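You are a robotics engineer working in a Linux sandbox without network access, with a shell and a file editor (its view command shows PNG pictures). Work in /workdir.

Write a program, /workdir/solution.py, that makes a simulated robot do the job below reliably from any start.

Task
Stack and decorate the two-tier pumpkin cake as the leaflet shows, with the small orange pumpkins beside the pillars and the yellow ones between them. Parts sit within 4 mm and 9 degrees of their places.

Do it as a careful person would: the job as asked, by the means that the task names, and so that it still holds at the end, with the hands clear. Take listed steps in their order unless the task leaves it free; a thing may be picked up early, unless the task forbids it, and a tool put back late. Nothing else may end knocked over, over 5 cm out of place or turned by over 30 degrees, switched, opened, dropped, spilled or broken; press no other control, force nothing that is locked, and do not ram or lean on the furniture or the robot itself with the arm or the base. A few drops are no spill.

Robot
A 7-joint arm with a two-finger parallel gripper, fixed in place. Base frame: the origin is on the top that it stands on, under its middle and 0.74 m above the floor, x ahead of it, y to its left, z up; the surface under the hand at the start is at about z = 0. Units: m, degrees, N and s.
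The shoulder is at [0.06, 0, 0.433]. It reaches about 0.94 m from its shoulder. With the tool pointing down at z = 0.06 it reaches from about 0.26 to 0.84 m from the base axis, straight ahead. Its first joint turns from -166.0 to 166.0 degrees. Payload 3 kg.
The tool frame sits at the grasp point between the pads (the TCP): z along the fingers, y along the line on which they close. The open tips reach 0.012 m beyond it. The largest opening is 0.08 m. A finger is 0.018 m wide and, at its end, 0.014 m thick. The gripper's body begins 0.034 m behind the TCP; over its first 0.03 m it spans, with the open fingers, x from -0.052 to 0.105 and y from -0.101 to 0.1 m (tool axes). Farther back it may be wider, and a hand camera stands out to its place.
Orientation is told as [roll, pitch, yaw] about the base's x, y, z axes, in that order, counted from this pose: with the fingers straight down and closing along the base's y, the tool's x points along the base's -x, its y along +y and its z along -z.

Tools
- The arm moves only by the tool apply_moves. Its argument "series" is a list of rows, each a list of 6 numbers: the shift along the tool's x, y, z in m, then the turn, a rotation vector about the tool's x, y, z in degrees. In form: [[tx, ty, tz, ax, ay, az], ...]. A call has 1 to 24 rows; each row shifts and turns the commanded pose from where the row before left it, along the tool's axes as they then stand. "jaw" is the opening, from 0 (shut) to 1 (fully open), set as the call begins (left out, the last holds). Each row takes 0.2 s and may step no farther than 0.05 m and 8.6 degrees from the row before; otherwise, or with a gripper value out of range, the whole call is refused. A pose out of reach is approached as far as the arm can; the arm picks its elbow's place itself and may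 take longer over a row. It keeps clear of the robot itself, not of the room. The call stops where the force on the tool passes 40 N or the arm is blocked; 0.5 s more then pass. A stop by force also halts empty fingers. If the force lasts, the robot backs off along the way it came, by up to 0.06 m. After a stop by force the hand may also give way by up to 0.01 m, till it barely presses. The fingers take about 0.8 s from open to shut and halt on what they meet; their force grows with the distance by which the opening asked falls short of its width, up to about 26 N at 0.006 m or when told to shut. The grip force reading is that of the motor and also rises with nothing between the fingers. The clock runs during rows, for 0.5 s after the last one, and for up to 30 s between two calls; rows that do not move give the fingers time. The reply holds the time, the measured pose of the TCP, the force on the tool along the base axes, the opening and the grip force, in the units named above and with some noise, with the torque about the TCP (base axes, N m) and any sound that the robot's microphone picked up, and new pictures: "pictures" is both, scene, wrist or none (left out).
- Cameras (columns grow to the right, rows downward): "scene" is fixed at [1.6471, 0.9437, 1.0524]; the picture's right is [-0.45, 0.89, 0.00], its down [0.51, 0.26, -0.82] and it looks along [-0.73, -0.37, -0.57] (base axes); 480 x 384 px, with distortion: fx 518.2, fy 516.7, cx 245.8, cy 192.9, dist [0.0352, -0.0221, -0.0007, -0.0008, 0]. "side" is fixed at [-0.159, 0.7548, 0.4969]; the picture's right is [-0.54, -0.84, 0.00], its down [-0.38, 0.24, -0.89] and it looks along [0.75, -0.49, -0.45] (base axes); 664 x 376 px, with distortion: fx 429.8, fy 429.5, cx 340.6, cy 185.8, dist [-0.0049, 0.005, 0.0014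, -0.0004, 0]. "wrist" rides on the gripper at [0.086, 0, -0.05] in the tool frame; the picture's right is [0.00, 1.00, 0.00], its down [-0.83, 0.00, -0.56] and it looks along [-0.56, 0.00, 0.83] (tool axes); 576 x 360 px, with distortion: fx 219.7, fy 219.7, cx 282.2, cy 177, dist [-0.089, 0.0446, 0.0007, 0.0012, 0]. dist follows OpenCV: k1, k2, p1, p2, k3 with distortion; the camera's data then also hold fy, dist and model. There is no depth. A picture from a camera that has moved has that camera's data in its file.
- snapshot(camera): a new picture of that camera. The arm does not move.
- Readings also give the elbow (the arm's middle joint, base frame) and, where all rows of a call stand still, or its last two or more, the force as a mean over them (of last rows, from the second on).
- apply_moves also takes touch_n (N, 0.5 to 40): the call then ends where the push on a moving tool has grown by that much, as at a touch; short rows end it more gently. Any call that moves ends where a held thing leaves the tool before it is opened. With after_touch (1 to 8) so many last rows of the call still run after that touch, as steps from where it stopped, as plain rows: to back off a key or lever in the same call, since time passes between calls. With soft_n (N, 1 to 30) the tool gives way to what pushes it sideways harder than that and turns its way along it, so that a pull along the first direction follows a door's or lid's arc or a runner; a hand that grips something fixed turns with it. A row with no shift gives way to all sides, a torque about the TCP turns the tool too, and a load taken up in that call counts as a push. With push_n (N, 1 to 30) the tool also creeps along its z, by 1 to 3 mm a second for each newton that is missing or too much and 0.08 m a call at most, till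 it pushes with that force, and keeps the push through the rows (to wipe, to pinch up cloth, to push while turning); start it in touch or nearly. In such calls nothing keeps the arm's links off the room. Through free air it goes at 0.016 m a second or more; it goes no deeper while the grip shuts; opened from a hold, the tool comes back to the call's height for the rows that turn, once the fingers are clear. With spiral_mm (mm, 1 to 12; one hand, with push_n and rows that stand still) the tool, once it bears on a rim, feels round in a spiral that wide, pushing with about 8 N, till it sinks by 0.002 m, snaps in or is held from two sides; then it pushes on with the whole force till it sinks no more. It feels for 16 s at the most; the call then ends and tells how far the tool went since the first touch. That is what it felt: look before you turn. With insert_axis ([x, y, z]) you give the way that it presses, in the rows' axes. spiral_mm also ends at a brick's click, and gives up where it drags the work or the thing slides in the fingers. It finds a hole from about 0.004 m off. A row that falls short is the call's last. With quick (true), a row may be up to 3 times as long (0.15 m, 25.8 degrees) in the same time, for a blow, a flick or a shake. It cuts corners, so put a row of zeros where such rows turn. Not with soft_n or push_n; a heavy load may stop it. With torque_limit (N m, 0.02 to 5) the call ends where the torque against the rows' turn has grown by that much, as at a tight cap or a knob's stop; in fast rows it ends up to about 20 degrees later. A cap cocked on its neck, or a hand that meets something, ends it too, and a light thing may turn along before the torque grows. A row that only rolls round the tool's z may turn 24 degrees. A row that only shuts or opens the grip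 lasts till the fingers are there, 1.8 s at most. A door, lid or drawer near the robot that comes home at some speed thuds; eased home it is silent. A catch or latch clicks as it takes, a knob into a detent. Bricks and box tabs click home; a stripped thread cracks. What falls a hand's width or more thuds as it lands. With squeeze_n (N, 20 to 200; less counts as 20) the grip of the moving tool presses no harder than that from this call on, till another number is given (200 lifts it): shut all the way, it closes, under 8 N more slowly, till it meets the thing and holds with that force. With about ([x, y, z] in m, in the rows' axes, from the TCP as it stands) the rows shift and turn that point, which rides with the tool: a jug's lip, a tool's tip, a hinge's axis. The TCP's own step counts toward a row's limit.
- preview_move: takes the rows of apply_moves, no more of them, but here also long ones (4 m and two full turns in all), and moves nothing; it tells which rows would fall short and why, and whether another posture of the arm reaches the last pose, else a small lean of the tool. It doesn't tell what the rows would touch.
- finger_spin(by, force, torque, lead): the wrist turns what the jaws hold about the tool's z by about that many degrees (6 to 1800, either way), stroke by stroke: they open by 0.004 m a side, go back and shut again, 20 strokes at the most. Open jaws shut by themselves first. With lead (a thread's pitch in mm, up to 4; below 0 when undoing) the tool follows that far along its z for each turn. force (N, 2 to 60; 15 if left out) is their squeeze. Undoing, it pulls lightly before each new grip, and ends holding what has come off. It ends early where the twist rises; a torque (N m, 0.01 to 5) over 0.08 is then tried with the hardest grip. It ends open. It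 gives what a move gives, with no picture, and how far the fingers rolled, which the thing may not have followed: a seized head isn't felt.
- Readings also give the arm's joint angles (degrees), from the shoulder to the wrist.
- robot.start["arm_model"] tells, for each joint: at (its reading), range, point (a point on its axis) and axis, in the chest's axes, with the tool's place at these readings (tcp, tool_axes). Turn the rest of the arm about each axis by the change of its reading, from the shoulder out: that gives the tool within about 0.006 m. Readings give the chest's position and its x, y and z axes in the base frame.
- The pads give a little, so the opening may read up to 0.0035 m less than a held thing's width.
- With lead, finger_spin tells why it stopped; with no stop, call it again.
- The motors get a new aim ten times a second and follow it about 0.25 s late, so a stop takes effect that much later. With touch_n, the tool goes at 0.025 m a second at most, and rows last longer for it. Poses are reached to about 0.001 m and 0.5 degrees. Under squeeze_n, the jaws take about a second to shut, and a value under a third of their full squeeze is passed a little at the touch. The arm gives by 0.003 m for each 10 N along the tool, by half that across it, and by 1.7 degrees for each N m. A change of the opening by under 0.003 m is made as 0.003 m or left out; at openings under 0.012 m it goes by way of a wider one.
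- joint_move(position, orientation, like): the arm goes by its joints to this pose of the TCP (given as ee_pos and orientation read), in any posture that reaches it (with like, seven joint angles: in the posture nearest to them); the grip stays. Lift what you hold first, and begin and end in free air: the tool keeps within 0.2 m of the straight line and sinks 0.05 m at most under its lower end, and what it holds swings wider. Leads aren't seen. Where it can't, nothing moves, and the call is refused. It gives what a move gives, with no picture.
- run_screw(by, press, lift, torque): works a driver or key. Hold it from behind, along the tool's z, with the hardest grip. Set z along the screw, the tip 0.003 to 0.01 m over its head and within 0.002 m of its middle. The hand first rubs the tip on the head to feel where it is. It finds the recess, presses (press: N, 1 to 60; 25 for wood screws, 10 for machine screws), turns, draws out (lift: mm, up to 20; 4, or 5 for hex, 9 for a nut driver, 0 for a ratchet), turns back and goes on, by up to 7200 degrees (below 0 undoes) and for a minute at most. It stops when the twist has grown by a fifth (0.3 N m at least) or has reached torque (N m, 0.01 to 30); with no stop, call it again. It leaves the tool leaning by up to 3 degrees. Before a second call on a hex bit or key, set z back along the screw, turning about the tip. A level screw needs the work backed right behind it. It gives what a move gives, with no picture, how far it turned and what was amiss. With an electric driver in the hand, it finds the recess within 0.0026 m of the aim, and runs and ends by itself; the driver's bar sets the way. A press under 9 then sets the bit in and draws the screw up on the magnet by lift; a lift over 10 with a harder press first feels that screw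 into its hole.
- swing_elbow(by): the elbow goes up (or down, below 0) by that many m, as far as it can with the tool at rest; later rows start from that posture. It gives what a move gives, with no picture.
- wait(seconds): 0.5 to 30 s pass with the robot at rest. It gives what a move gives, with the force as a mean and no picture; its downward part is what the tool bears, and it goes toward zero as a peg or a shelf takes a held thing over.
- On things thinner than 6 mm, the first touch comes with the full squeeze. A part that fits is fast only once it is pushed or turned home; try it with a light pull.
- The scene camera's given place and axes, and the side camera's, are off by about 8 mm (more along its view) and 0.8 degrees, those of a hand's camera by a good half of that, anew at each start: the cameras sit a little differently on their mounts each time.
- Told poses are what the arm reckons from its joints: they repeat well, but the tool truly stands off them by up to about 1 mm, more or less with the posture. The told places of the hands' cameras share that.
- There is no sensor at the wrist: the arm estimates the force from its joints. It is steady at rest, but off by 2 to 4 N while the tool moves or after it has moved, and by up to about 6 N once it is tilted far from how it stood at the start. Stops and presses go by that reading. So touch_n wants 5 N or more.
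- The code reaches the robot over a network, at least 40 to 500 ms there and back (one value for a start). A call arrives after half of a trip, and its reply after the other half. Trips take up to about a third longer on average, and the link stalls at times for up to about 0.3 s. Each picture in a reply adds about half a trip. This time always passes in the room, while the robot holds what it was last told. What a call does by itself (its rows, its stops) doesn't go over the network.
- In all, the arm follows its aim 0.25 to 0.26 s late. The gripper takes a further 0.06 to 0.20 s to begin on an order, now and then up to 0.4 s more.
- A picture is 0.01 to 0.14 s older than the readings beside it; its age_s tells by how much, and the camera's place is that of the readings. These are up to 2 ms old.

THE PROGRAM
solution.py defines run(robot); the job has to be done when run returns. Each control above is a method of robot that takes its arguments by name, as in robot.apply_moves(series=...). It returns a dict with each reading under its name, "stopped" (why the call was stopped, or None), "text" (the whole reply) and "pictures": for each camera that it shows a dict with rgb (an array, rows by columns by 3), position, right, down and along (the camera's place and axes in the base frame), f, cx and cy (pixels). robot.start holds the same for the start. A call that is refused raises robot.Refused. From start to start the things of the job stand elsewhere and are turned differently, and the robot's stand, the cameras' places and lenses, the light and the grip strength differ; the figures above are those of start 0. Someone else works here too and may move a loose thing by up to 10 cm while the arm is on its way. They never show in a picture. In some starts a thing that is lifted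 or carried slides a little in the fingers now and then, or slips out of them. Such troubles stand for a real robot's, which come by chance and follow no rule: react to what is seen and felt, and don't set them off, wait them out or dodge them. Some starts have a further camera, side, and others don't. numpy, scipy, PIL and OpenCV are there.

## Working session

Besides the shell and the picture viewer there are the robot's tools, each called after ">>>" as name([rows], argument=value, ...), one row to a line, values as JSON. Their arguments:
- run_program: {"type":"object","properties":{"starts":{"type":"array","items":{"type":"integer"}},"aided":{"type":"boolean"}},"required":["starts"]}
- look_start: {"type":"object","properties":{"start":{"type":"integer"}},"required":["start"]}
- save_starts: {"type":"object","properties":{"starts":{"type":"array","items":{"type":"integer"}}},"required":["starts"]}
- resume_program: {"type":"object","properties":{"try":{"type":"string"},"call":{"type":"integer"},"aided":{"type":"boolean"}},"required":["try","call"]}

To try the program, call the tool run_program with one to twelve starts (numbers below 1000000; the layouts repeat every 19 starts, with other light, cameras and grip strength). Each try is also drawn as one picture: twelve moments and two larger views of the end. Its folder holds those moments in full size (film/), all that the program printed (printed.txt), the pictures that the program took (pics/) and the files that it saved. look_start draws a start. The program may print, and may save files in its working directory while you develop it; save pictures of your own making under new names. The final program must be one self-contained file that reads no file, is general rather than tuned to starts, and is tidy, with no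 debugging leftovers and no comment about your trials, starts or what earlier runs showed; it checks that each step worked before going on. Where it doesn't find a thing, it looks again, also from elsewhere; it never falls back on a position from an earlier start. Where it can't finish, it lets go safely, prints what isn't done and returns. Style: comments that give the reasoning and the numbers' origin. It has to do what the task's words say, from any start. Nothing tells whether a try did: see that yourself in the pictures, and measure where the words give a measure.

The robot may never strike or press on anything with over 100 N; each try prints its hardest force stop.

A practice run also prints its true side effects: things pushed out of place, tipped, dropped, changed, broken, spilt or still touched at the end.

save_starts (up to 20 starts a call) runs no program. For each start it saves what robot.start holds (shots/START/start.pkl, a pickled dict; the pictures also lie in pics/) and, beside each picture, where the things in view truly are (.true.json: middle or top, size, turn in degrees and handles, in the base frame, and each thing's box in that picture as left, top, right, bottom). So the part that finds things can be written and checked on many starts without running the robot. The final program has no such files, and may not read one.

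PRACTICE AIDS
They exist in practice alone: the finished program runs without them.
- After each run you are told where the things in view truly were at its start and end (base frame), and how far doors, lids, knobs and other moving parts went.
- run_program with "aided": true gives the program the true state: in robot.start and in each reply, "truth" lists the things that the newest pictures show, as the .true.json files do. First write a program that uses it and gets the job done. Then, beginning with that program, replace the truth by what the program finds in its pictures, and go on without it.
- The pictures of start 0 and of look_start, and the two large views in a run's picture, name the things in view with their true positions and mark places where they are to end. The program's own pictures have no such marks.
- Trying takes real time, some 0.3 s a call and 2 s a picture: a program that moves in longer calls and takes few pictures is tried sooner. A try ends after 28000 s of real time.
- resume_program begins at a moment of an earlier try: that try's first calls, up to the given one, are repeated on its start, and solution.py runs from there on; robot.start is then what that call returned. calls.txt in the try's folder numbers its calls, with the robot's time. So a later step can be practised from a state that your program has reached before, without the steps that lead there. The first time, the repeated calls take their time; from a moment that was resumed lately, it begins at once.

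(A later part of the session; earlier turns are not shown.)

```bash
cd /workdir; cat src/p4_job.py src/p5_run.py
```

```text
# ------------------------------------------------------------------- ways of doing each thing

CAMERA = np.array([0.087, 0.0, -0.05])                                      # in the tool's axes
CAMERA_AXES = np.array([[0, 1, 0], [-0.83, 0, -0.56], [-0.56, 0, 0.83]]).T  # right, down, along
GAZE = 23       # from the fingers to the middle of the picture's part above them

Grip = namedtuple('Grip', 'kind tip axis')  # a held part's lower end and its axis, in the tool's axes


def part_balls(grip):
    kind = grip.kind
    if kind in (PILLAR, STICK):
        stations = [(h, kind.radius) for h in np.linspace(kind.radius, kind.top - kind.foot - kind.radius, 12)]
    else:
        stations = [(0.002, 0.002), (0.01, 0.002), ((kind.holder + kind.top) / 2 - kind.foot, kind.radius)]
    return np.array([[*(grip.tip + h * grip.axis), r] for h, r in stations])


def finger_balls(opening):
    """Each finger with its mount, a little enlarged: what has to be left out of a picture."""
    finger = np.vstack([FINGER, [[x, y, -0.046, 0.003] for x in (-0.009, 0.009) for y in (0.014, 0.03)]])
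    finger = finger + [0, opening / 2, 0, 0.0015]
    return [finger, finger * [1, -1, 1, 1]]


def sight_balls(target):
    """Points on the line from the camera to `target` (tool axes), which must not be hidden."""
    way = CAMERA - target
    lengths = np.arange(0.02, np.linalg.norm(way), 0.01)
    return np.c_[target + lengths[:, None] * unit(way), np.zeros(len(lengths))]


def way_out(R):
    """Straight up; backward along the fingers where they lie nearly level under something."""
    return UP if R[2, 2] < -0.8 else -R[:, 2]


class Table:
    """Where the things are, as last seen."""

    def __init__(self):
        self.cake = self.leaflet = None
        self.board = None       # the tier board: its pedestal, and the azimuth of the pillars' end
        self.tier = None        # the small tier's middle while it stands on the pedestal
        self.patches = []       # the two blue boards, as points
        self.waiting = []       # (kind, place) of the parts in their holders
        self.holders = []       # (kind, place) of the emptied holders
        self.filled = set()     # the PLACES that are done
        self.stacked = []       # (radius, top) of the small tier and of what stands on it

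    def hole(self, place):
        if place.ring:
            return self.cake.hole(place)
        return at_height(self.cake.middle, self.stacked[(LARGE, STICK).index(place.kind)][1])

    def drums(self):
        """The cake so far."""
        drums = [(*self.cake.middle[:2], CAKE_RADIUS, 0, CAKE_TOP)]
        drums += [(*self.hole(p)[:2], p.kind.radius, 0, seated_top(p.kind, CAKE_TOP)) for p in self.filled if p.ring]
        if self.stacked:
            drums.append((*self.cake.middle[:2], PLATE_RADIUS, 0, PILLAR_TOP + PLATE_THICKNESS))
        return drums + [(*self.cake.middle[:2], radius, 0, top) for radius, top in self.stacked]

    def obstacles(self, skip=None, sink=None, floor=BOARD_TOP):
        """`skip`: a spot whose things are left out. `sink`: the height of a top that a part goes into."""
        drums = [(*p[:2], kind.radius, 0, kind.top) for kind, p in self.waiting]
        drums += [(*p[:2], 0.012 if kind is PILLAR else 0.009, 0, kind.holder) for kind, p in self.holders]
        if self.board:
            drums.append((*self.board.middle[:2], PEDESTAL_RADIUS, 0, PEDESTAL_TOP))
        if self.tier is not None:
            drums += [(*self.tier[:2], PLATE_RADIUS, 0, PEDESTAL_TOP + PLATE_THICKNESS),
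                      (*self.tier[:2], TIER_RADIUS, 0, PEDESTAL_TOP + TIER_HEIGHT)]
        drums = [d for d in drums if skip is None or apart(d, skip) > 0.02]
        if self.cake:
            drums += [(*d[:4], d[4] - 0.03 * (d[4] == sink)) for d in self.drums()]
        if not self.leaflet:
            return Obstacles(drums, floor=LEAFLET_TOP)
        axes, half = turned('z', self.leaflet.yaw) @ turned('y', LEAFLET_LEAN), np.array([0.03, *LEAFLET_SIZE / 2])
        return Obstacles(drums, [(self.leaflet.middle + axes @ (half * [1, 0, 1]), axes, half)], floor)


def view_ways(points, distance, slants, balls, earlier=(), toward=None):
    """Poses that show the points above the fingers, looking at one of the `slants` from straight down."""
    for (rank, slant), yaw in itertools.product(enumerate(slants), range(0, 360, 15)):
        R = leaning(yaw, slant - GAZE)
        camera = points.mean(axis=0) - distance * leaning(yaw, slant)[:, 2]
        right, down, ahead = ((points - camera) @ R @ CAMERA_AXES).T
        outside = (np.abs(right) > 1.15 * ahead) | (down < -0.75 * ahead) | (down > 0.27 * ahead)
        again = sum(np.linalg.norm(camera - c) < 0.3 * distance for c in earlier)
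        astray = 0.0 if toward is None else abs(wrap(yaw - toward)) / 60
        yield Way(3 * outside.mean() + 0.1 * rank + again + astray, [(camera - R @ CAMERA, R)], [balls])


def pick_ways(kind, spot):
    """Look from 6 cm back, slide in along the fingers, lift clear of the holder, and leave."""
    spread, shut = hand_balls(kind.opening), hand_balls(2 * kind.radius)
    for (rank, lean), yaw in itertools.product(enumerate(kind.leans), range(0, 360, 15 if kind is not STICK else 6)):
        R = leaning(yaw, lean)
        fingers = R[:, 2]
        grasp = at_height(spot, kind.grip) - kind.short * fingers
        grip = Grip(kind, R.T @ (at_height(spot, kind.foot) - grasp), R.T @ UP)
        lifted = grasp + (kind.holder - kind.foot + 0.002) * UP
        sight = sight_balls(R.T @ (at_height(spot, kind.top) - grasp) + [0, 0, 0.06])
        poses = [grasp - 0.06 * fingers, grasp - 0.025 * fingers, grasp, lifted, lifted + 0.05 * way_out(R)]
        balls = [np.vstack([spread, sight]), spread, spread, shut, np.vstack([shut, part_balls(grip)])]
        yield Way(0.1 * rank, [(p, R) for p in poses], balls, grip)


def set_ways(grip, hole):
    """Look from a little way out, come over the hole, sink the part, open; the part's axis is upright."""
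    kind = grip.kind
    lean = np.degrees(np.arctan2(-grip.axis[0], -grip.axis[2]))
    holding, spread = np.vstack([hand_balls(2 * kind.radius), part_balls(grip)]), hand_balls(kind.opening - 0.004)
    for yaw in range(0, 360, 10):
        R = leaning(yaw, lean)
        over = hole - R @ grip.tip
        look = over + 0.008 * UP + (0.03 * UP if lean > 0 else -0.05 * R[:, 2])    # the part mustn't hide the hole
        poses = [look, over + 0.008 * UP, over - kind.sunk * UP]
        balls = [np.vstack([holding, sight_balls(R.T @ (hole - look))]), holding, spread]
        yield Way(0.0, [(p, R) for p in poses], balls)


# The small tier is wider than the jaws open and its plate is too thin to carry it in a pinch, so it
# is taken as a sandwich: one finger under the plate, the other on the icing. The hand is 0.2 m tall
# this way round and can only get under the plate pitched by 29 degrees; the lower finger then tips
# the tier on its pedestal. Each stage is (distance of the lower pad's heel from the pedestal's axis,
# its height, the hand's pitch). The tip stops 3 mm short of the pedestal, and the last stage is such
# that the tier lies parallel to the fingers when the upper pad arrives, else that pad levers it out.
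SCOOP = [(0.097, 0.066, 36), (0.077, 0.0505, 34), (0.065, 0.0495, 31), (0.056, 0.0495, 29),
         (0.050, 0.0515, 27.5), (0.049, 0.0595, 21), (0.047, 0.065, 18)]
LIFT = [(0.006, 15), (0.03, 14), (0.13, 14)]    # (rise, pitch) with the tier in the grip
# The upper pad only gets wholly onto the icing if the tier overhangs toward the hand. Its pegs
# stand 11 mm off the pedestal, so this much is free.
OVERHANG = 0.008
SANDWICH = 0.0455       # the opening at which the cake pushes back with about 6 N; 7 N would dent it

# The tier in that grip, in the tool's axes: the middle of its underside and its axis, and the
# hand's azimuth from a peg.
HeldTier = namedtuple('HeldTier', 'middle axis offset')
WELL_HELD = HeldTier(np.array([0.0, -TIER_HEIGHT / 2, 0.041]), np.array([0.0, 1.0, 0.0]), 60.0)


def tier_balls(held):
    """The plate's rim, the circle of the pegs' tips and the cake."""
    forward = unit(np.cross([1, 0, 0], held.axis))
    rim = circle(1, 0, 24) @ [np.cross(held.axis, forward), forward, held.axis]
    return np.vstack([np.c_[held.middle + radius * rim + rise * held.axis, np.full(len(rim), ball)]
                      for radius, rise, ball in ((0.064, 0.002, 0.004), (0.042, -0.006, 0.006), (0.03, 0.034, 0.018))])


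def scoop_ways(board):
    """From any side that leaves the lower finger room beside the pegs, and later the pillars.

    The pegs can't be seen; they lie 60 and 180 degrees from the board's long axis.
    """
    spread, holding = hand_balls(FULL_OPENING), np.vstack([hand_balls(SANDWICH), tier_balls(WELL_HELD)])
    for azimuth in board.yaw + np.arange(0, 360, 2):
        offset = wrap(azimuth - board.yaw - 60, 120)
        if abs(offset) < 26:
            continue
        poses = []
        for reach, height, pitch in SCOOP:
            R = sideways(azimuth, pitch)
            poses.append((at_height(board.middle + reach * heading(azimuth), height) + R @ [0, FULL_OPENING / 2, 0.005], R))
        poses.insert(0, (poses[0][0] + 0.1 * UP, poses[0][1]))
        poses += [(poses[-1][0] + rise * UP, sideways(azimuth, pitch)) for rise, pitch in LIFT]
        balls = [spread] * (len(poses) - len(LIFT)) + [holding] * len(LIFT)
        yield Way(max(0, 36 - abs(offset)) / 15, poses, balls, (azimuth, offset))


PUSH_OPENING = 0.016


def push_ways(middle, goal):
    """Two finger tips, a little apart so that it doesn't turn, slide the tier by its side."""
    ahead = unit(at_height(goal - middle, 0))
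    touch = TIER_RADIUS + 0.008         # half a finger's width, less what the gap between them swallows
    behind = at_height(middle - (touch + 0.009) * ahead, PEDESTAL_TOP + TIER_HEIGHT / 2)
    end = at_height(goal - touch * ahead, behind[2])
    for yaw in azimuth_of(ahead) + np.array([0, 180]):
        poses = [behind + 0.06 * UP, behind, end, end - 0.008 * ahead, behind + 0.06 * UP]
        yield Way(0.0, [(p, leaning(yaw, 0)) for p in poses], [hand_balls(PUSH_OPENING)] * len(poses))


# (rise, shift toward the hand) of the far peg's root over its pillar's mouth: the tilted peg's tip
# is 3 mm nearer than its root, so it comes down on that slant. Then the open lower finger draws
# out and sinks, which lets the near pegs down into their pillars, and leaves under the plate.
LOWER = [(0.07, 0.0), (0.016, -0.003), (0.008, -0.002), (0.001, -0.001)]
LEAVE = [(0.0, 0.014), (-0.005, 0.024), (-0.009, 0.032), (-0.009, 0.065)]


def stack_ways(held, cake):
    """The tier comes down tilted, far peg first; any of the three pillars may take that peg."""
    gripping, spread = hand_balls(SANDWICH), hand_balls(FULL_OPENING)
    balls = [np.vstack([gripping, tier_balls(held)])] + [gripping] * (len(LOWER) - 1) + [spread] * len(LEAVE)
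    far = wrap(held.offset - 180, 120) + 180
    toward = np.array([np.sin(np.radians(far)), 0, -np.cos(np.radians(far))])
    peg = held.middle + PILLAR_RING * unit(toward - (toward @ held.axis) * held.axis)
    for pillar, pitch in itertools.product(cake.yaw + np.array([0, 120, 240]), range(14, 19)):
        azimuth = pillar + far
        R = sideways(azimuth, pitch)
        seated = at_height(cake.middle + PILLAR_RING * heading(pillar), PILLAR_TOP) - R @ peg
        poses = [(seated + rise * UP + shift * heading(azimuth), R) for rise, shift in LOWER + LEAVE]
        yield Way(0.4 * (pitch - 14), poses, balls, (azimuth, pitch))


# ----------------------------------------------------------------------------------- the job

class Job:
    ATTEMPTS = 4        # at each step

    def __init__(self, robot):
        self.robot, self.arm, self.table = robot, Arm(robot), Table()
        self.planner = Planner(self.arm)
        self.mount, self.calibrated = np.zeros(6), False
        self.held = None        # a Grip or a HeldTier
        self.origin = None      # how the held thing was taken: (poses, index of the grasp, opening)

    # ------------------------------------------------------------------------------ moving

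    def load(self):
        if self.held is None:
            return []
        return [part_balls(self.held) if isinstance(self.held, Grip) else tier_balls(self.held)]

    def check_hold(self):
        """A hard part keeps the jaws apart (the pads give by up to 5 mm); the soft tier pushes back."""
        if isinstance(self.held, Grip):
            holding = -0.006 < self.arm.width - 2 * self.held.kind.radius < 0.003
        else:
            holding = self.held is None or self.arm.squeeze > 2
        if not holding:
            self.held = None
            raise Trouble('the thing is not in the fingers')

    def follow(self, motion):
        """A stop for a lost thing also comes when it has only slid; then the move goes on."""
        for _ in range(3):
            stopped = motion()
            self.check_hold()
            if not stopped:
                return
            if 'left the tool' not in stopped:
                break
        raise Trouble(f'the arm was stopped ({stopped})')

    def go(self, p, R, **options):
        self.follow(lambda: self.arm.move(p, R, **options))

    def plan(self, ways, obstacles, what, least=0.001):
        way = self.planner.best(ways, obstacles, least)
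        if way is None:
            raise Trouble(f'there is no free way to {what}')
        return way

    def travel(self, way):
        balls = np.vstack([hand_balls(self.arm.width), *self.load()])
        self.follow(lambda: self.planner.travel(way, self.table.obstacles(), balls))

    def back_off(self):
        """Out from between things after a step has failed; a hand that is high up is clear already."""
        arm = self.arm
        if self.table.obstacles().gap(posed(np.vstack([hand_balls(arm.width), *self.load()]), arm.p, arm.R)) < 0.01:
            arm.move(arm.p + 0.04 * (UP if self.held else way_out(arm.R)), arm.R, step=0.005)

    # ----------------------------------------------------------------------------- looking

    def view(self, hidden=()):
        picture, arm = self.arm.picture(), self.arm
        self.check_hold()
        carried = finger_balls(arm.width) + self.load()
        return View(picture, self.mount, [posed(balls, arm.p, arm.R) for balls in carried] + list(hidden))

    def look_at(self, points, distance, slants, earlier=None, toward=None, hidden=()):
        """Goes where the points are in view, but not to an `earlier` place of the camera."""
        earlier = [] if earlier is None else earlier
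        balls = np.vstack([hand_balls(self.arm.width), *self.load()])
        ways = view_ways(points, distance, slants, balls, earlier, toward)
        self.travel(self.plan(ways, self.table.obstacles(), 'look from', least=0.012))
        view = self.view(hidden)
        earlier.append(view.origin)
        return view

    def glance(self):
        """A first idea of the cake and the leaflet from the fixed camera, good to about 2 cm."""
< truncated lines 288-355 >
... looks from other sides while something is missing."""
        table, earlier = self.table, []
        table.waiting, table.tier = [], None
        # What stands on the cake must not be taken for a part on a board behind it.
        cake = [np.c_[np.vstack([circle(r, z) for z in (0, top)]) + [x, y, 0], np.zeros(24)]
                for x, y, r, _, top in table.drums()]
        for patch in table.patches * 4:
            points = np.vstack([patch[::3], patch[::7] + 0.09 * UP])
            view = self.look_at(points, 0.3, (15, 5, -15, 28), earlier, hidden=cake)
            poses = on_blue(view, grid(patch.mean(axis=0), 0.2, 0.003))
            for shape, count in ((PILLAR, 3), (LARGE, 1), (ORANGE, 6), (STICK, 1)):
                for kind, spot in find_parts(view, shape, poses, count):
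                    if all(apart(spot, other) > 0.03 for _, other in table.waiting):
                        table.waiting.append((kind, spot))
            if table.tier is None and not table.stacked:
                table.tier = find_tier(view, patch.mean(axis=0), 0.15)
                if table.tier is not None:
                    table.board = find_board(view, table.tier) or table.board
            if not self.missing() and (table.stacked or table.tier is not None and table.board):
                return

    def survey(self):
        view = self.overview()
        if self.calibrated:
            self.locate_cake()
        else:
            self.calibrate()
            view.remount(self.mount)
            self.table.leaflet = find_leaflet(view, self.table.cake.middle, self.table.leaflet) or self.table.leaflet
        self.look_at_boards()

    # ------------------------------------------------------------------- the upright parts

    def pick(self, kind):
        table, arm = self.table, self.arm
        options = [(self.planner.best(pick_ways(kind, spot), table.obstacles(skip=spot)), spot)
                   for other, spot in table.waiting if other is kind]
        if not any(way for way, _ in options):
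            raise Trouble(f'no {kind.name} was found within reach')
        way, spot = min((option for option in options if option[0]), key=lambda option: option[0].cost)
        arm.jaws(kind.opening)
        self.travel(way)
        # Measured again from the very posture that takes it, so that the arm's own errors cancel.
        found = find_parts(self.view(), kind, grid(spot, 0.006, 0.003), 1)
        if not found or found[0][0] is not kind or apart(found[0][1], spot) > 0.006:
            raise Trouble(f'the {kind.name} is not where it was')
        poses = [(p + found[0][1] - spot, R) for p, R in way.poses]
        self.go(*poses[1])
        self.go(*poses[2], step=0.008)
        arm.jaws(0.0, squeeze_n=20 if kind is STICK else 200)       # the full squeeze cracks cinnamon
        table.waiting = [entry for entry in table.waiting if entry[1] is not spot]
        table.holders.append((kind, spot))
        self.held, self.origin = way.note, (poses, 2, kind.opening)
        self.check_hold()
        self.go(*poses[3], step=0.006)
        self.go(*poses[4])

    def sight_hole(self, view, place):
        """The hole as this picture has it; one that doesn't show is inferred from the nearest marks."""
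        table = self.table
        hole = table.hole(place)
        if not place.ring:
            return find_hole(view, hole, PICK_HOLE if place.kind is LARGE else STICK_HOLE, 0.005)
        marks = sight_marks(view, table.cake, table.filled)
        if place in marks or not marks:
            return marks.get(place)
        return hole + np.average([at_height(p - table.hole(other), 0) for other, p in marks.items()], axis=0,
                                 weights=[(apart(p, hole) + 0.02) ** -2 for p in marks.values()])

    def come_over(self, place):
        """Brings the held part to its hole; returns the hole and the tool's axes."""
        table, confirmed = self.table, False
        for _ in range(3):
            expected = table.hole(place)
            way = self.plan(set_ways(self.held, expected), table.obstacles(sink=expected[2]), 'the hole')
            self.travel(way)
            hole = self.sight_hole(self.view(), place)
            if hole is not None or confirmed:
                return expected if hole is None else hole, way.poses[0][1]
            self.locate_cake()
            confirmed = apart(table.hole(place), expected) < 0.003
        raise Trouble('the hole was not found')

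    def enters(self, over, R):
        """Sinks the tip 8 mm, feeling at rest after each step, as the force is unsteady on the move.

        A tip beside the hole meets about 1.5 N for each mm, so these steps end under the 7 N that dent.
        """
        arm = self.arm
        self.go(over + 0.002 * UP, R, step=0.004, rest=2)
        force, sag = arm.force[2], arm.p[2] - over[2] - 0.002
        for depth in (0.001, 0.0022, 0.0036, 0.0055, 0.008):
            self.go(over - depth * UP, R, rest=2)
            if arm.force[2] - force > 3.2 or arm.p[2] - (over[2] - depth) - sag > 0.0015:
                self.go(over + 0.005 * UP, R)
                return False
        return True

    def set_in(self, place):
        table, arm, kind = self.table, self.arm, place.kind
        hole, R = self.come_over(place)
        aim = hole - R @ self.held.tip
        self.follow(lambda: arm.align(aim + 0.008 * UP, R, self.held.tip))
        # A hole catches a tip from 2 mm off; a ring of tries that far apart covers 4 mm.
        forward = azimuth_of(np.cross(R[:, 1], UP))
        tries = [aim] + [aim + 0.0025 * heading(forward + angle) for angle in (0, 180, 60, 240, 120, 300)]
        over = next((p for p in tries if self.enters(p, R)), None)
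        if over is None:
            raise Trouble(f'the {kind.name} did not go into its hole')
        # The fit is loose, so the part settles by itself; the last 3.5 mm are spare for one that has slid.
        arm.move(over - (kind.sunk - 0.0035) * UP, R, step=0.005, touch_n=6)
        self.check_hold()
        if over[2] - arm.p[2] < kind.sunk - 0.009:
            self.go(over + 0.008 * UP, R, step=0.005)
            raise Trouble(f'the {kind.name} stuck in its hole')
        self.held = None
        arm.jaws(kind.opening - 0.004 * (kind is not STICK))
        table.filled.add(place)
        if not place.ring:
            table.stacked.append((kind.radius, seated_top(kind, hole[2])))
        self.go(arm.aim[0] - 0.03 * R[:, 2], R, step=0.01)
        self.go(arm.aim[0] + 0.03 * UP, R)
        earlier = []
        if not (stands_in(self.view(), kind, hole) or any(
                stands_in(self.look_at(hole + circle(0.04, 0.02), 0.2, (30, 40), earlier), kind, hole) for _ in range(3))):
            table.filled.remove(place)
            del table.stacked[len(table.stacked) - (not place.ring):]
            raise Trouble(f'the {kind.name} does not stand in its hole')

    def add_part(self, place):
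        if self.held is None:
            self.pick(place.kind)
        self.set_in(place)

    # ---------------------------------------------------------------------- the small tier

    def measure_tier(self):
        """The tier and its board in one picture, so that the one is known well against the other."""
        table, earlier = self.table, []
        for _ in range(3):
            points = table.board.middle + board_edges(0.01, 3)[0] @ turned('z', table.board.yaw).T
            view = self.look_at(points, 0.3, (10, 0, 25), earlier)
            tier, board = find_tier(view, table.board.middle, 0.03), find_board(view, table.board.middle)
            if tier is not None and board:
                table.tier, table.board = tier, board
                return
        raise Trouble('the small tier is not on its pedestal')

    def overhang_tier(self, azimuth):
        table = self.table
        for _ in range(4):
            goal = table.board.middle + OVERHANG * heading(azimuth)
            if apart(table.tier, goal) < 0.002:
                return
            way = self.plan(push_ways(table.tier, goal), table.obstacles(skip=table.board.middle), 'the small tier')
            self.arm.jaws(PUSH_OPENING)
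            self.travel(way)
            self.follow(lambda: self.arm.align(*way.poses[1]))
            self.go(*way.poses[2], step=0.002)
            for pose in way.poses[3:]:
                self.go(*pose)
            self.arm.jaws(FULL_OPENING)
            self.measure_tier()
        raise Trouble('the small tier did not slide to the edge of its pedestal')

    def sight_held_tier(self):
        """Measures the tier in the grip; returns a view of what lies beyond it."""
        arm, picture = self.arm, self.arm.picture()
        self.check_hold()
        view = View(picture, self.mount, [posed(balls, arm.p, arm.R) for balls in finger_balls(arm.width)])
        fit = fit_tier(view, arm.p + arm.R @ self.held.middle, arm.R @ self.held.axis, squashed=0.16)
        if fit is None:
            raise Trouble('the small tier sits badly in the grip')
        self.held = self.held._replace(middle=arm.R.T @ (fit[0] - arm.p), axis=arm.R.T @ fit[1])
        # Farther out than 47 mm the pad is on the cake's rounded edge, and it works its way out.
        if self.held.middle[2] > 0.047 or self.held.axis[1] < np.cos(np.radians(6)):
            raise Trouble('the small tier sits badly in the grip')
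        return View(picture, self.mount, [posed(balls, arm.p, arm.R) for balls in finger_balls(arm.width) + self.load()])

    def take_tier(self):
        table, arm = self.table, self.arm
        arm.jaws(FULL_OPENING, squeeze_n=200)
        self.measure_tier()
        # The hand's model is generous at its lower end, which has to come within a hair of the table.
        obstacles = table.obstacles(skip=table.board.middle, floor=-0.01)
        way = self.plan(scoop_ways(table.board), obstacles, 'the small tier', least=0.0005)
        (azimuth, offset), planned = way.note, table.board.middle
        self.overhang_tier(azimuth)
        self.travel(way)
        self.follow(lambda: arm.align(*way.poses[1]))
        fit = fit_tier(self.view(), at_height(table.tier, PEDESTAL_TOP), UP)
        if fit is None:
            raise Trouble('the small tier is not where it was')
        # Sideways the hand lines up with the tier; ahead it is the pedestal that limits it.
        pedestal = table.board.middle + (table.tier - table.board.middle) @ heading(azimuth + 90) * heading(azimuth + 90)
        shift = at_height(pedestal + fit[0] - table.tier - planned, 0)
        poses = [(p + shift, R) for p, R in way.poses]
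        grasp = len(SCOOP)
        for pose in poses[2:5]:
            self.go(*pose, step=0.004)
        for pose in poses[5:grasp + 1]:
            self.go(*pose, step=0.002, turn=1.0)
        arm.jaws(SANDWICH)
        if arm.squeeze < 5:     # the tier's weight, 4 cm beyond the pads, needs that; 3 mm is the least step
            arm.jaws(SANDWICH - 0.0031)
        self.held, self.origin, table.tier = WELL_HELD._replace(offset=offset), (poses, grasp, FULL_OPENING), None
        for pose in poses[grasp + 1:-1]:
            self.go(*pose, step=0.003, turn=1.5)
        self.sight_held_tier()
        self.go(*poses[-1], step=0.01)

    def stack_tier(self):
        table, arm = self.table, self.arm
        self.locate_cake()
        self.take_tier()
        planned = self.plan(stack_ways(self.held, table.cake), table.obstacles(), 'the pillars')
        self.travel(planned)
        # The tier and the pillars' mouths in one picture: the camera's errors are the same for both.
        mouths = sight_marks(self.sight_held_tier(), table.cake, table.filled)
        if len(mouths) < 2:
            raise Trouble('the pillars are not where they were')
        shift = at_height(np.mean([p - table.hole(place) for place, p in mouths.items()], axis=0), 0)
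        cake = table.cake._replace(middle=table.cake.middle + shift)
        poses = next(way.poses for way in stack_ways(self.held, cake) if way.note == planned.note)
        self.follow(lambda: arm.align(*poses[1]))
        for pose in poses[2:len(LOWER)]:
            self.go(*pose, step=0.002)
        self.held = None
        arm.jaws(FULL_OPENING)
        table.stacked.append((TIER_RADIUS, TIER_TOP))
        for pose in poses[len(LOWER):]:
            self.go(*pose, step=0.003)
        fit = fit_tier(self.view(), at_height(cake.middle, PILLAR_TOP), UP)
        self.go(poses[-1][0] + 0.03 * heading(planned.note[0]) + 0.08 * UP, poses[-1][1])
        # A peg on a pillar's rim would hold that side 12 mm up, which tilts the tier by 10 degrees.
        if fit is None or np.linalg.norm(fit[0] - at_height(cake.middle, PILLAR_TOP)) > 0.004 or fit[1][2] < np.cos(np.radians(3)):
            raise Trouble('the small tier does not sit on its pillars')

    # ---------------------------------------------------------------------------- the whole

    def put_back(self):
        """Takes the held thing back along the way it was taken."""
        poses, grasp, opening = self.origin
        q = self.planner.posture(*poses[-1])
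        self.travel(Way(0.0, poses[-1:], None, q=self.arm.q if q is None else q))
        for pose in poses[-2:grasp:-1]:
            self.go(*pose, step=0.006, turn=1.5)
        self.arm.move(*poses[grasp], step=0.003, turn=1.5, touch_n=6)
        self.held = None
        self.arm.jaws(opening)
        for pose in poses[grasp - 1::-1]:
            self.go(*pose, step=0.005, turn=1.5)

    def attempt(self, step, *arguments):
        """After any trouble, everything is looked at anew: things may have been moved or have fallen."""
        for failures in range(self.ATTEMPTS):
            try:
                if failures:
                    self.back_off()
                    if isinstance(self.held, HeldTier) or self.held and failures == 2:
                        self.put_back()
                if failures or not self.table.patches:
                    self.survey()
                return step(*arguments)
            except Trouble as trouble:
                last = trouble
        raise last

    def give_up(self, trouble):
        try:
            self.back_off()
            if self.held:
                self.put_back()
        except Trouble as further:
            print(f'Could not put the held thing back: {further}.')
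        left = [place.kind.name for place in PLACES + TOPPINGS if place not in self.table.filled]
        print(f'Stopped: {trouble}. Not done:', ', '.join(left + ['small tier'] * (not self.table.stacked)))

    def run(self):
        self.glance()
        try:
            for place in PLACES:
                self.attempt(self.add_part, place)
            self.attempt(self.stack_tier)
            for place in TOPPINGS:
                self.attempt(self.add_part, place)
        except Trouble as trouble:
            self.give_up(trouble)


def run(robot):
    Job(robot).run()
```

```bash
cd /workdir; sed -n 56,130p src/p5_run.py; cat src/p2_plan.py
```

```text
    def back_off(self):
        """Out from between things after a step has failed; a hand that is high up is clear already."""
        arm = self.arm
        if self.table.obstacles().gap(posed(np.vstack([hand_balls(arm.width), *self.load()]), arm.p, arm.R)) < 0.01:
            arm.move(arm.p + 0.04 * (UP if self.held else way_out(arm.R)), arm.R, step=0.005)

    # ----------------------------------------------------------------------------- looking

    def view(self, hidden=()):
        picture, arm = self.arm.picture(), self.arm
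        self.check_hold()
        carried = finger_balls(arm.width) + self.load()
        return View(picture, self.mount, [posed(balls, arm.p, arm.R) for balls in carried] + list(hidden))

    def look_at(self, points, distance, slants, earlier=None, toward=None, hidden=()):
        """Goes where the points are in view, but not to an `earlier` place of the camera."""
        earlier = [] if earlier is None else earlier
        balls = np.vstack([hand_balls(self.arm.width), *self.load()])
        ways = view_ways(points, distance, slants, balls, earlier, toward)
        self.travel(self.plan(ways, self.table.obstacles(), 'look from', least=0.012))
        view = self.view(hidden)
        earlier.append(view.origin)
        return view

    def glance(self):
        """A first idea of the cake and the leaflet from the fixed camera, good to about 2 cm."""
        view = View(self.robot.start['pictures']['scene'])
        for middle, _, _ in search(view, CAKE_PATTERN, grid([0.3, 0], 0.75, 0.02), 0.02, least=0.7):
            self.table.cake, self.table.leaflet = Disc(middle, 0.0), find_leaflet(view, middle, least=0.55)

    def overview(self):
        """From high up: the cake roughly, the leaflet and the two boards; sweeps the table if need be."""
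        table, earlier = self.table, []
        sweep = [0.5 * heading(azimuth) for azimuth in (0, 35, -35, 70, -70)]
        middle = table.cake.middle if table.cake else sweep.pop(0)
        for _ in range(9):
            points = circle(0.25, 0.03)
            if table.leaflet:       # the boards lie left and right of the cake, as the leaflet faces it
                points = points * [0.8, 1.5, 1] @ turned('z', table.leaflet.yaw).T
            view = self.look_at(middle + points, 0.46, (5, 15, -10), earlier)
            found = search(view, CAKE_PATTERN, grid(middle, 0.3, 0.015), 0.015, least=0.6)
            if found:
                middle = found[0][0]
                table.leaflet = (find_leaflet(view, middle, table.leaflet) or find_leaflet(view, middle)
                                 or table.leaflet)
                table.patches = blue_patches(view, middle)
                if table.leaflet and len(table.patches) == 2:
                    table.cake = Disc(middle, table.cake.yaw if table.cake else 0.0)
                    return view
            elif sweep:
                middle = sweep.pop(0)
        raise Trouble('the cake, the leaflet and the two boards were not all found')

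    def calibrate(self):
        """The hand's camera is up to 1 cm off its told place; the cake's holes, seen from four sides, tell how."""
        table, views, cakes = self.table, [], []
        for turn, slant in ((-70, 28), (70, 28), (0, 38), (0, -10), (-35, 10), (35, 10)):
            view = self.look_at(table.cake.middle + circle(0.09, CAKE_TOP), 0.21, (slant,),
                                toward=azimuth_of(table.cake.middle) + turn)
            cake = find_cake(view, table.cake.middle, 0.04, table.filled)
            if cake:
                views, cakes = views + [view], cakes + [cake]
            if len(views) == 4:
                mount, cake, misfit = calibrate(views, cakes, table.filled)
                if misfit < 1.2:
                    self.mount, self.calibrated, table.cake = mount, True, cake
                    return
                break
        raise Trouble("the cake's holes were not seen in the same places from four sides")

    def locate_cake(self):
        """By its marks; once the small tier covers those, by the topmost hole."""
        table, earlier = self.table, []
        for _ in range(3):
            top = table.stacked[-1][1] if table.stacked else CAKE_TOP

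# ---------------------------------------------------------------------------- keeping clear

def shell(low, high, radius=0.0, pitch=0.012):
    """Balls (x, y, z, radius) over the faces of a box."""
    ticks = [np.linspace(a, b, int(np.ceil((b - a) / pitch)) + 1) for a, b in zip(low, high)]
    grid = np.stack(np.meshgrid(*ticks), axis=-1).reshape(-1, 3)
    grid = grid[(np.isclose(grid, low) | np.isclose(grid, high)).any(axis=1)]
    return np.c_[grid, np.full(len(grid), radius)]


# The hand in the tool's axes, from the robot's data and its pictures.
HAND = np.vstack([
    shell([-0.012, -0.092, -0.094], [0.012, 0.092, -0.046], 0.010, 0.016),      # body, front
    shell([-0.020, -0.092, -0.094], [0.020, 0.092, -0.070], 0.011, 0.020),      # body, back
    shell([-0.048, -0.016, -0.075], [-0.030, 0.016, -0.039], 0.004, 0.018),     # box opposite the camera
    shell([0.030, -0.004, -0.076], [0.074, 0.004, -0.054], 0.005),              # camera's bracket
    shell([0.076, -0.013, -0.078], [0.104, 0.013, -0.042], 0.004, 0.014),       # camera
    [[0, 0, z, 0.047] for z in (-0.125, -0.15, -0.18, -0.21, -0.245)],          # flange and wrist
    [[-0.035, -0.035, -0.127, 0.026], [-0.05, -0.05, -0.125, 0.026]],           # the wrist's bump
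    [[0, y, -0.112, 0.012] for y in (0.05, 0.07, 0.09)]])                       # cable
FINGER = np.vstack([shell([-0.008, 0.001, -0.006], [0.008, 0.013, 0.011], 0.001, 0.006),
                    shell([-0.0085, 0.009, -0.018], [0.0085, 0.017, -0.012], 0.002, 0.009),
                    shell([-0.0085, 0.012, -0.034], [0.0085, 0.024, -0.025], 0.002, 0.009)])

# The black plate that carries the robot overhangs the table; its post stands at the back left.
STAND = (np.array([-0.022, 0.0475, 0.0845]), np.eye(3), np.array([0.168, 0.1675, 0.0155]))
STAND_POST = (-0.15, 0.17, 0.04, 0.0, 1.0)


def hand_balls(opening):
    finger = FINGER + [0, opening / 2, 0, 0]
    return np.vstack([HAND, finger, finger * [1, -1, 1, 1]])


def posed(balls, p, R):
    return np.c_[balls[:, :3] @ R.T + p, balls[:, 3]]


def forearm_balls(points, axes):
    """The wrist joints, the plate along the forearm's side and the forearm."""
    wrist, along, side = points[4], axes[4], axes[5]
    balls = [(0, 0, 0.055), (0, 0.04, 0.056), (0, 0.078, 0.055), (0.05, 0.09, 0.04), (0.1, 0.08, 0.04),
             (0.15, 0.06, 0.045), (0.19, 0.02, 0.06), (0.24, 0, 0.06), (0.3, 0, 0.06)]
    return np.array([[*(wrist - back * along + out * side), r] for back, out, r in balls]
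                    + [[*(wrist + 0.045 * unit(points[6] - wrist)), 0.055]])


class Obstacles:
    """Upright drums (x, y, radius, bottom, top) and boxes (middle, axes, half sizes) over a floor."""

    def __init__(self, drums=(), boxes=(), floor=0.0):
        self.drums = np.array([STAND_POST, *drums], float)
        self.boxes, self.floor = [STAND, *boxes], floor

    def gap(self, balls):
        x, y, z, r = balls.T[:, :, None]
        cx, cy, radius, bottom, top = self.drums.T
        side, above = np.hypot(x - cx, y - cy) - radius, np.maximum(z - top, bottom - z)
        gaps = [(np.hypot(side.clip(0), above.clip(0)) + np.maximum(side, above).clip(None, 0) - r).min(),
                (z - r).min() - self.floor]
        for middle, axes, half in self.boxes:
            out = np.abs((balls[:, :3] - middle) @ axes) - half
            gaps.append((np.linalg.norm(out.clip(0), axis=1) + out.max(axis=1).clip(None, 0) - r[:, 0]).min())
        return min(gaps)


# One way of doing something: the tool's poses on it and the balls that ride with the tool at each.
Way = namedtuple('Way', 'cost poses balls note q', defaults=(None, None))


class Planner:
    """Chooses among ways by their room to spare, and finds joint paths between them."""

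    AMPLE = 0.012       # more room than this is no better: places are known to a few mm

    def __init__(self, arm):
        self.arm, self.kin = arm, Kinematics(arm.robot.start)

    def sound(self, q):
        """The room behind the robot is unseen, so the elbow stays over the base or ahead of it."""
        return q is not None and self.kin.margin(q) > 4 and q[1] > -10 and abs(q[2]) < 35

    def posture(self, p, R, seed=None):
        for start in self.kin.seeds(p, R) if seed is None else [seed]:
            q = self.kin.inverse(p, R, start)
            if self.sound(q):
                return q
        return None

    def arm_gap(self, q, obstacles):
        return obstacles.gap(forearm_balls(*self.kin.forward(q)[2:]))

    def best(self, ways, obstacles, least=0.001):
        """The cheapest way in reach, with its first posture; None if there is none."""
        ranked = []
        for way in ways:
            gap = self.AMPLE
            for (p, R), balls in zip(way.poses, way.balls):
                gap = min(gap, obstacles.gap(posed(balls, p, R)))
                if gap < least:
                    break
            else:
                ranked.append(way._replace(cost=way.cost + 2 * (1 - gap / self.AMPLE) ** 2))
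        best = None
        for way in sorted(ranked, key=lambda w: w.cost):
            if best and way.cost >= best.cost:
                break
            postures = []
            for p, R in way.poses:
                q = self.posture(p, R, postures[-1] if postures else None)
                if q is None or self.arm_gap(q, obstacles) < least + 0.003:
                    break
                postures.append(q)
            else:
                cramped = max(0.0, 1 - min(map(self.kin.margin, postures)) / 20)
                room = min(self.arm_gap(q, obstacles) for q in postures)
                cost = (way.cost + 0.5 * cramped ** 2 + 2 * max(0.0, 1 - room / (2 * self.AMPLE)) ** 2
                        + np.abs(postures[0] - self.arm.q).max() / 1500 + abs(postures[0][2]) / 150
                        + max(0.0, 20 - min(abs(q[5]) for q in postures)) / 100)
                if not best or cost < best.cost:
                    best = way._replace(cost=cost, q=postures[0])
        return best

    def gap_at(self, q, balls, obstacles):
        p, R, points, axes = self.kin.forward(q)
        return obstacles.gap(np.vstack([posed(balls, p, R), forearm_balls(points, axes)]))

    def leg_is_free(self, qa, qb, balls, obstacles):
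        """Joints move evenly; 20 mm of room is asked for, or nearly as much as the ends have."""
        need = min(0.02, min(self.gap_at(q, balls, obstacles) for q in (qa, qb)) - 0.002)
        steps = np.linspace(qa, qb, int(np.abs(qb - qa).max() / 3) + 6)
        return all(self.gap_at(q, balls, obstacles) >= need for q in steps[1:-1])

    def route(self, p, R, q, balls, obstacles):
        """Stops on the way to a pose: direct if free, else over ever higher points above both ends."""
        arm = self.arm

        def raised(place, tool, posture, z):
            if z < place[2] + 0.01:
                return []
            for out in (0.0, 0.05, 0.1, -0.05):
                via = at_height(place + out * heading(azimuth_of(place)), z)
                lifted = self.posture(via, tool, posture)
                if lifted is not None and self.gap_at(lifted, balls, obstacles) > 0.015:
                    return [(via, tool, lifted)]
            return []

        top = max(arm.p[2], p[2])
        for z in (0.0, top, top + 0.04, top + 0.08, top + 0.13, top + 0.19):
            stops = raised(arm.p, arm.R, arm.q, z) + raised(p, R, q, z) + [(p, R, q)]
            postures = [arm.q] + [stop[2] for stop in stops]
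            if all(self.leg_is_free(a, b, balls, obstacles) for a, b in zip(postures, postures[1:])):
                return stops
        raise Trouble('no free path for the arm')

    def swing(self, p, R, q, splits=2):
        """A joint move that the robot refuses as too wide is made in halves."""
        try:
            return self.arm.swing(p, R, q)
        except self.arm.robot.Refused as refusal:
            if not splits:
                raise Trouble(f'the arm refused a move ({refusal})')
        half = (self.arm.q + q) / 2
        return self.swing(*self.kin.forward(half)[:2], half, splits - 1) or self.swing(p, R, q, splits - 1)

    def travel(self, way, obstacles, balls=None):
        """Goes to the way's first pose; returns why it was stopped, or None."""
        balls = way.balls[0] if balls is None else balls
        for p, R, q in self.route(*way.poses[0], way.q, balls, obstacles):
            stopped = self.swing(p, R, q)
            if stopped:
                return stopped
        return None
```

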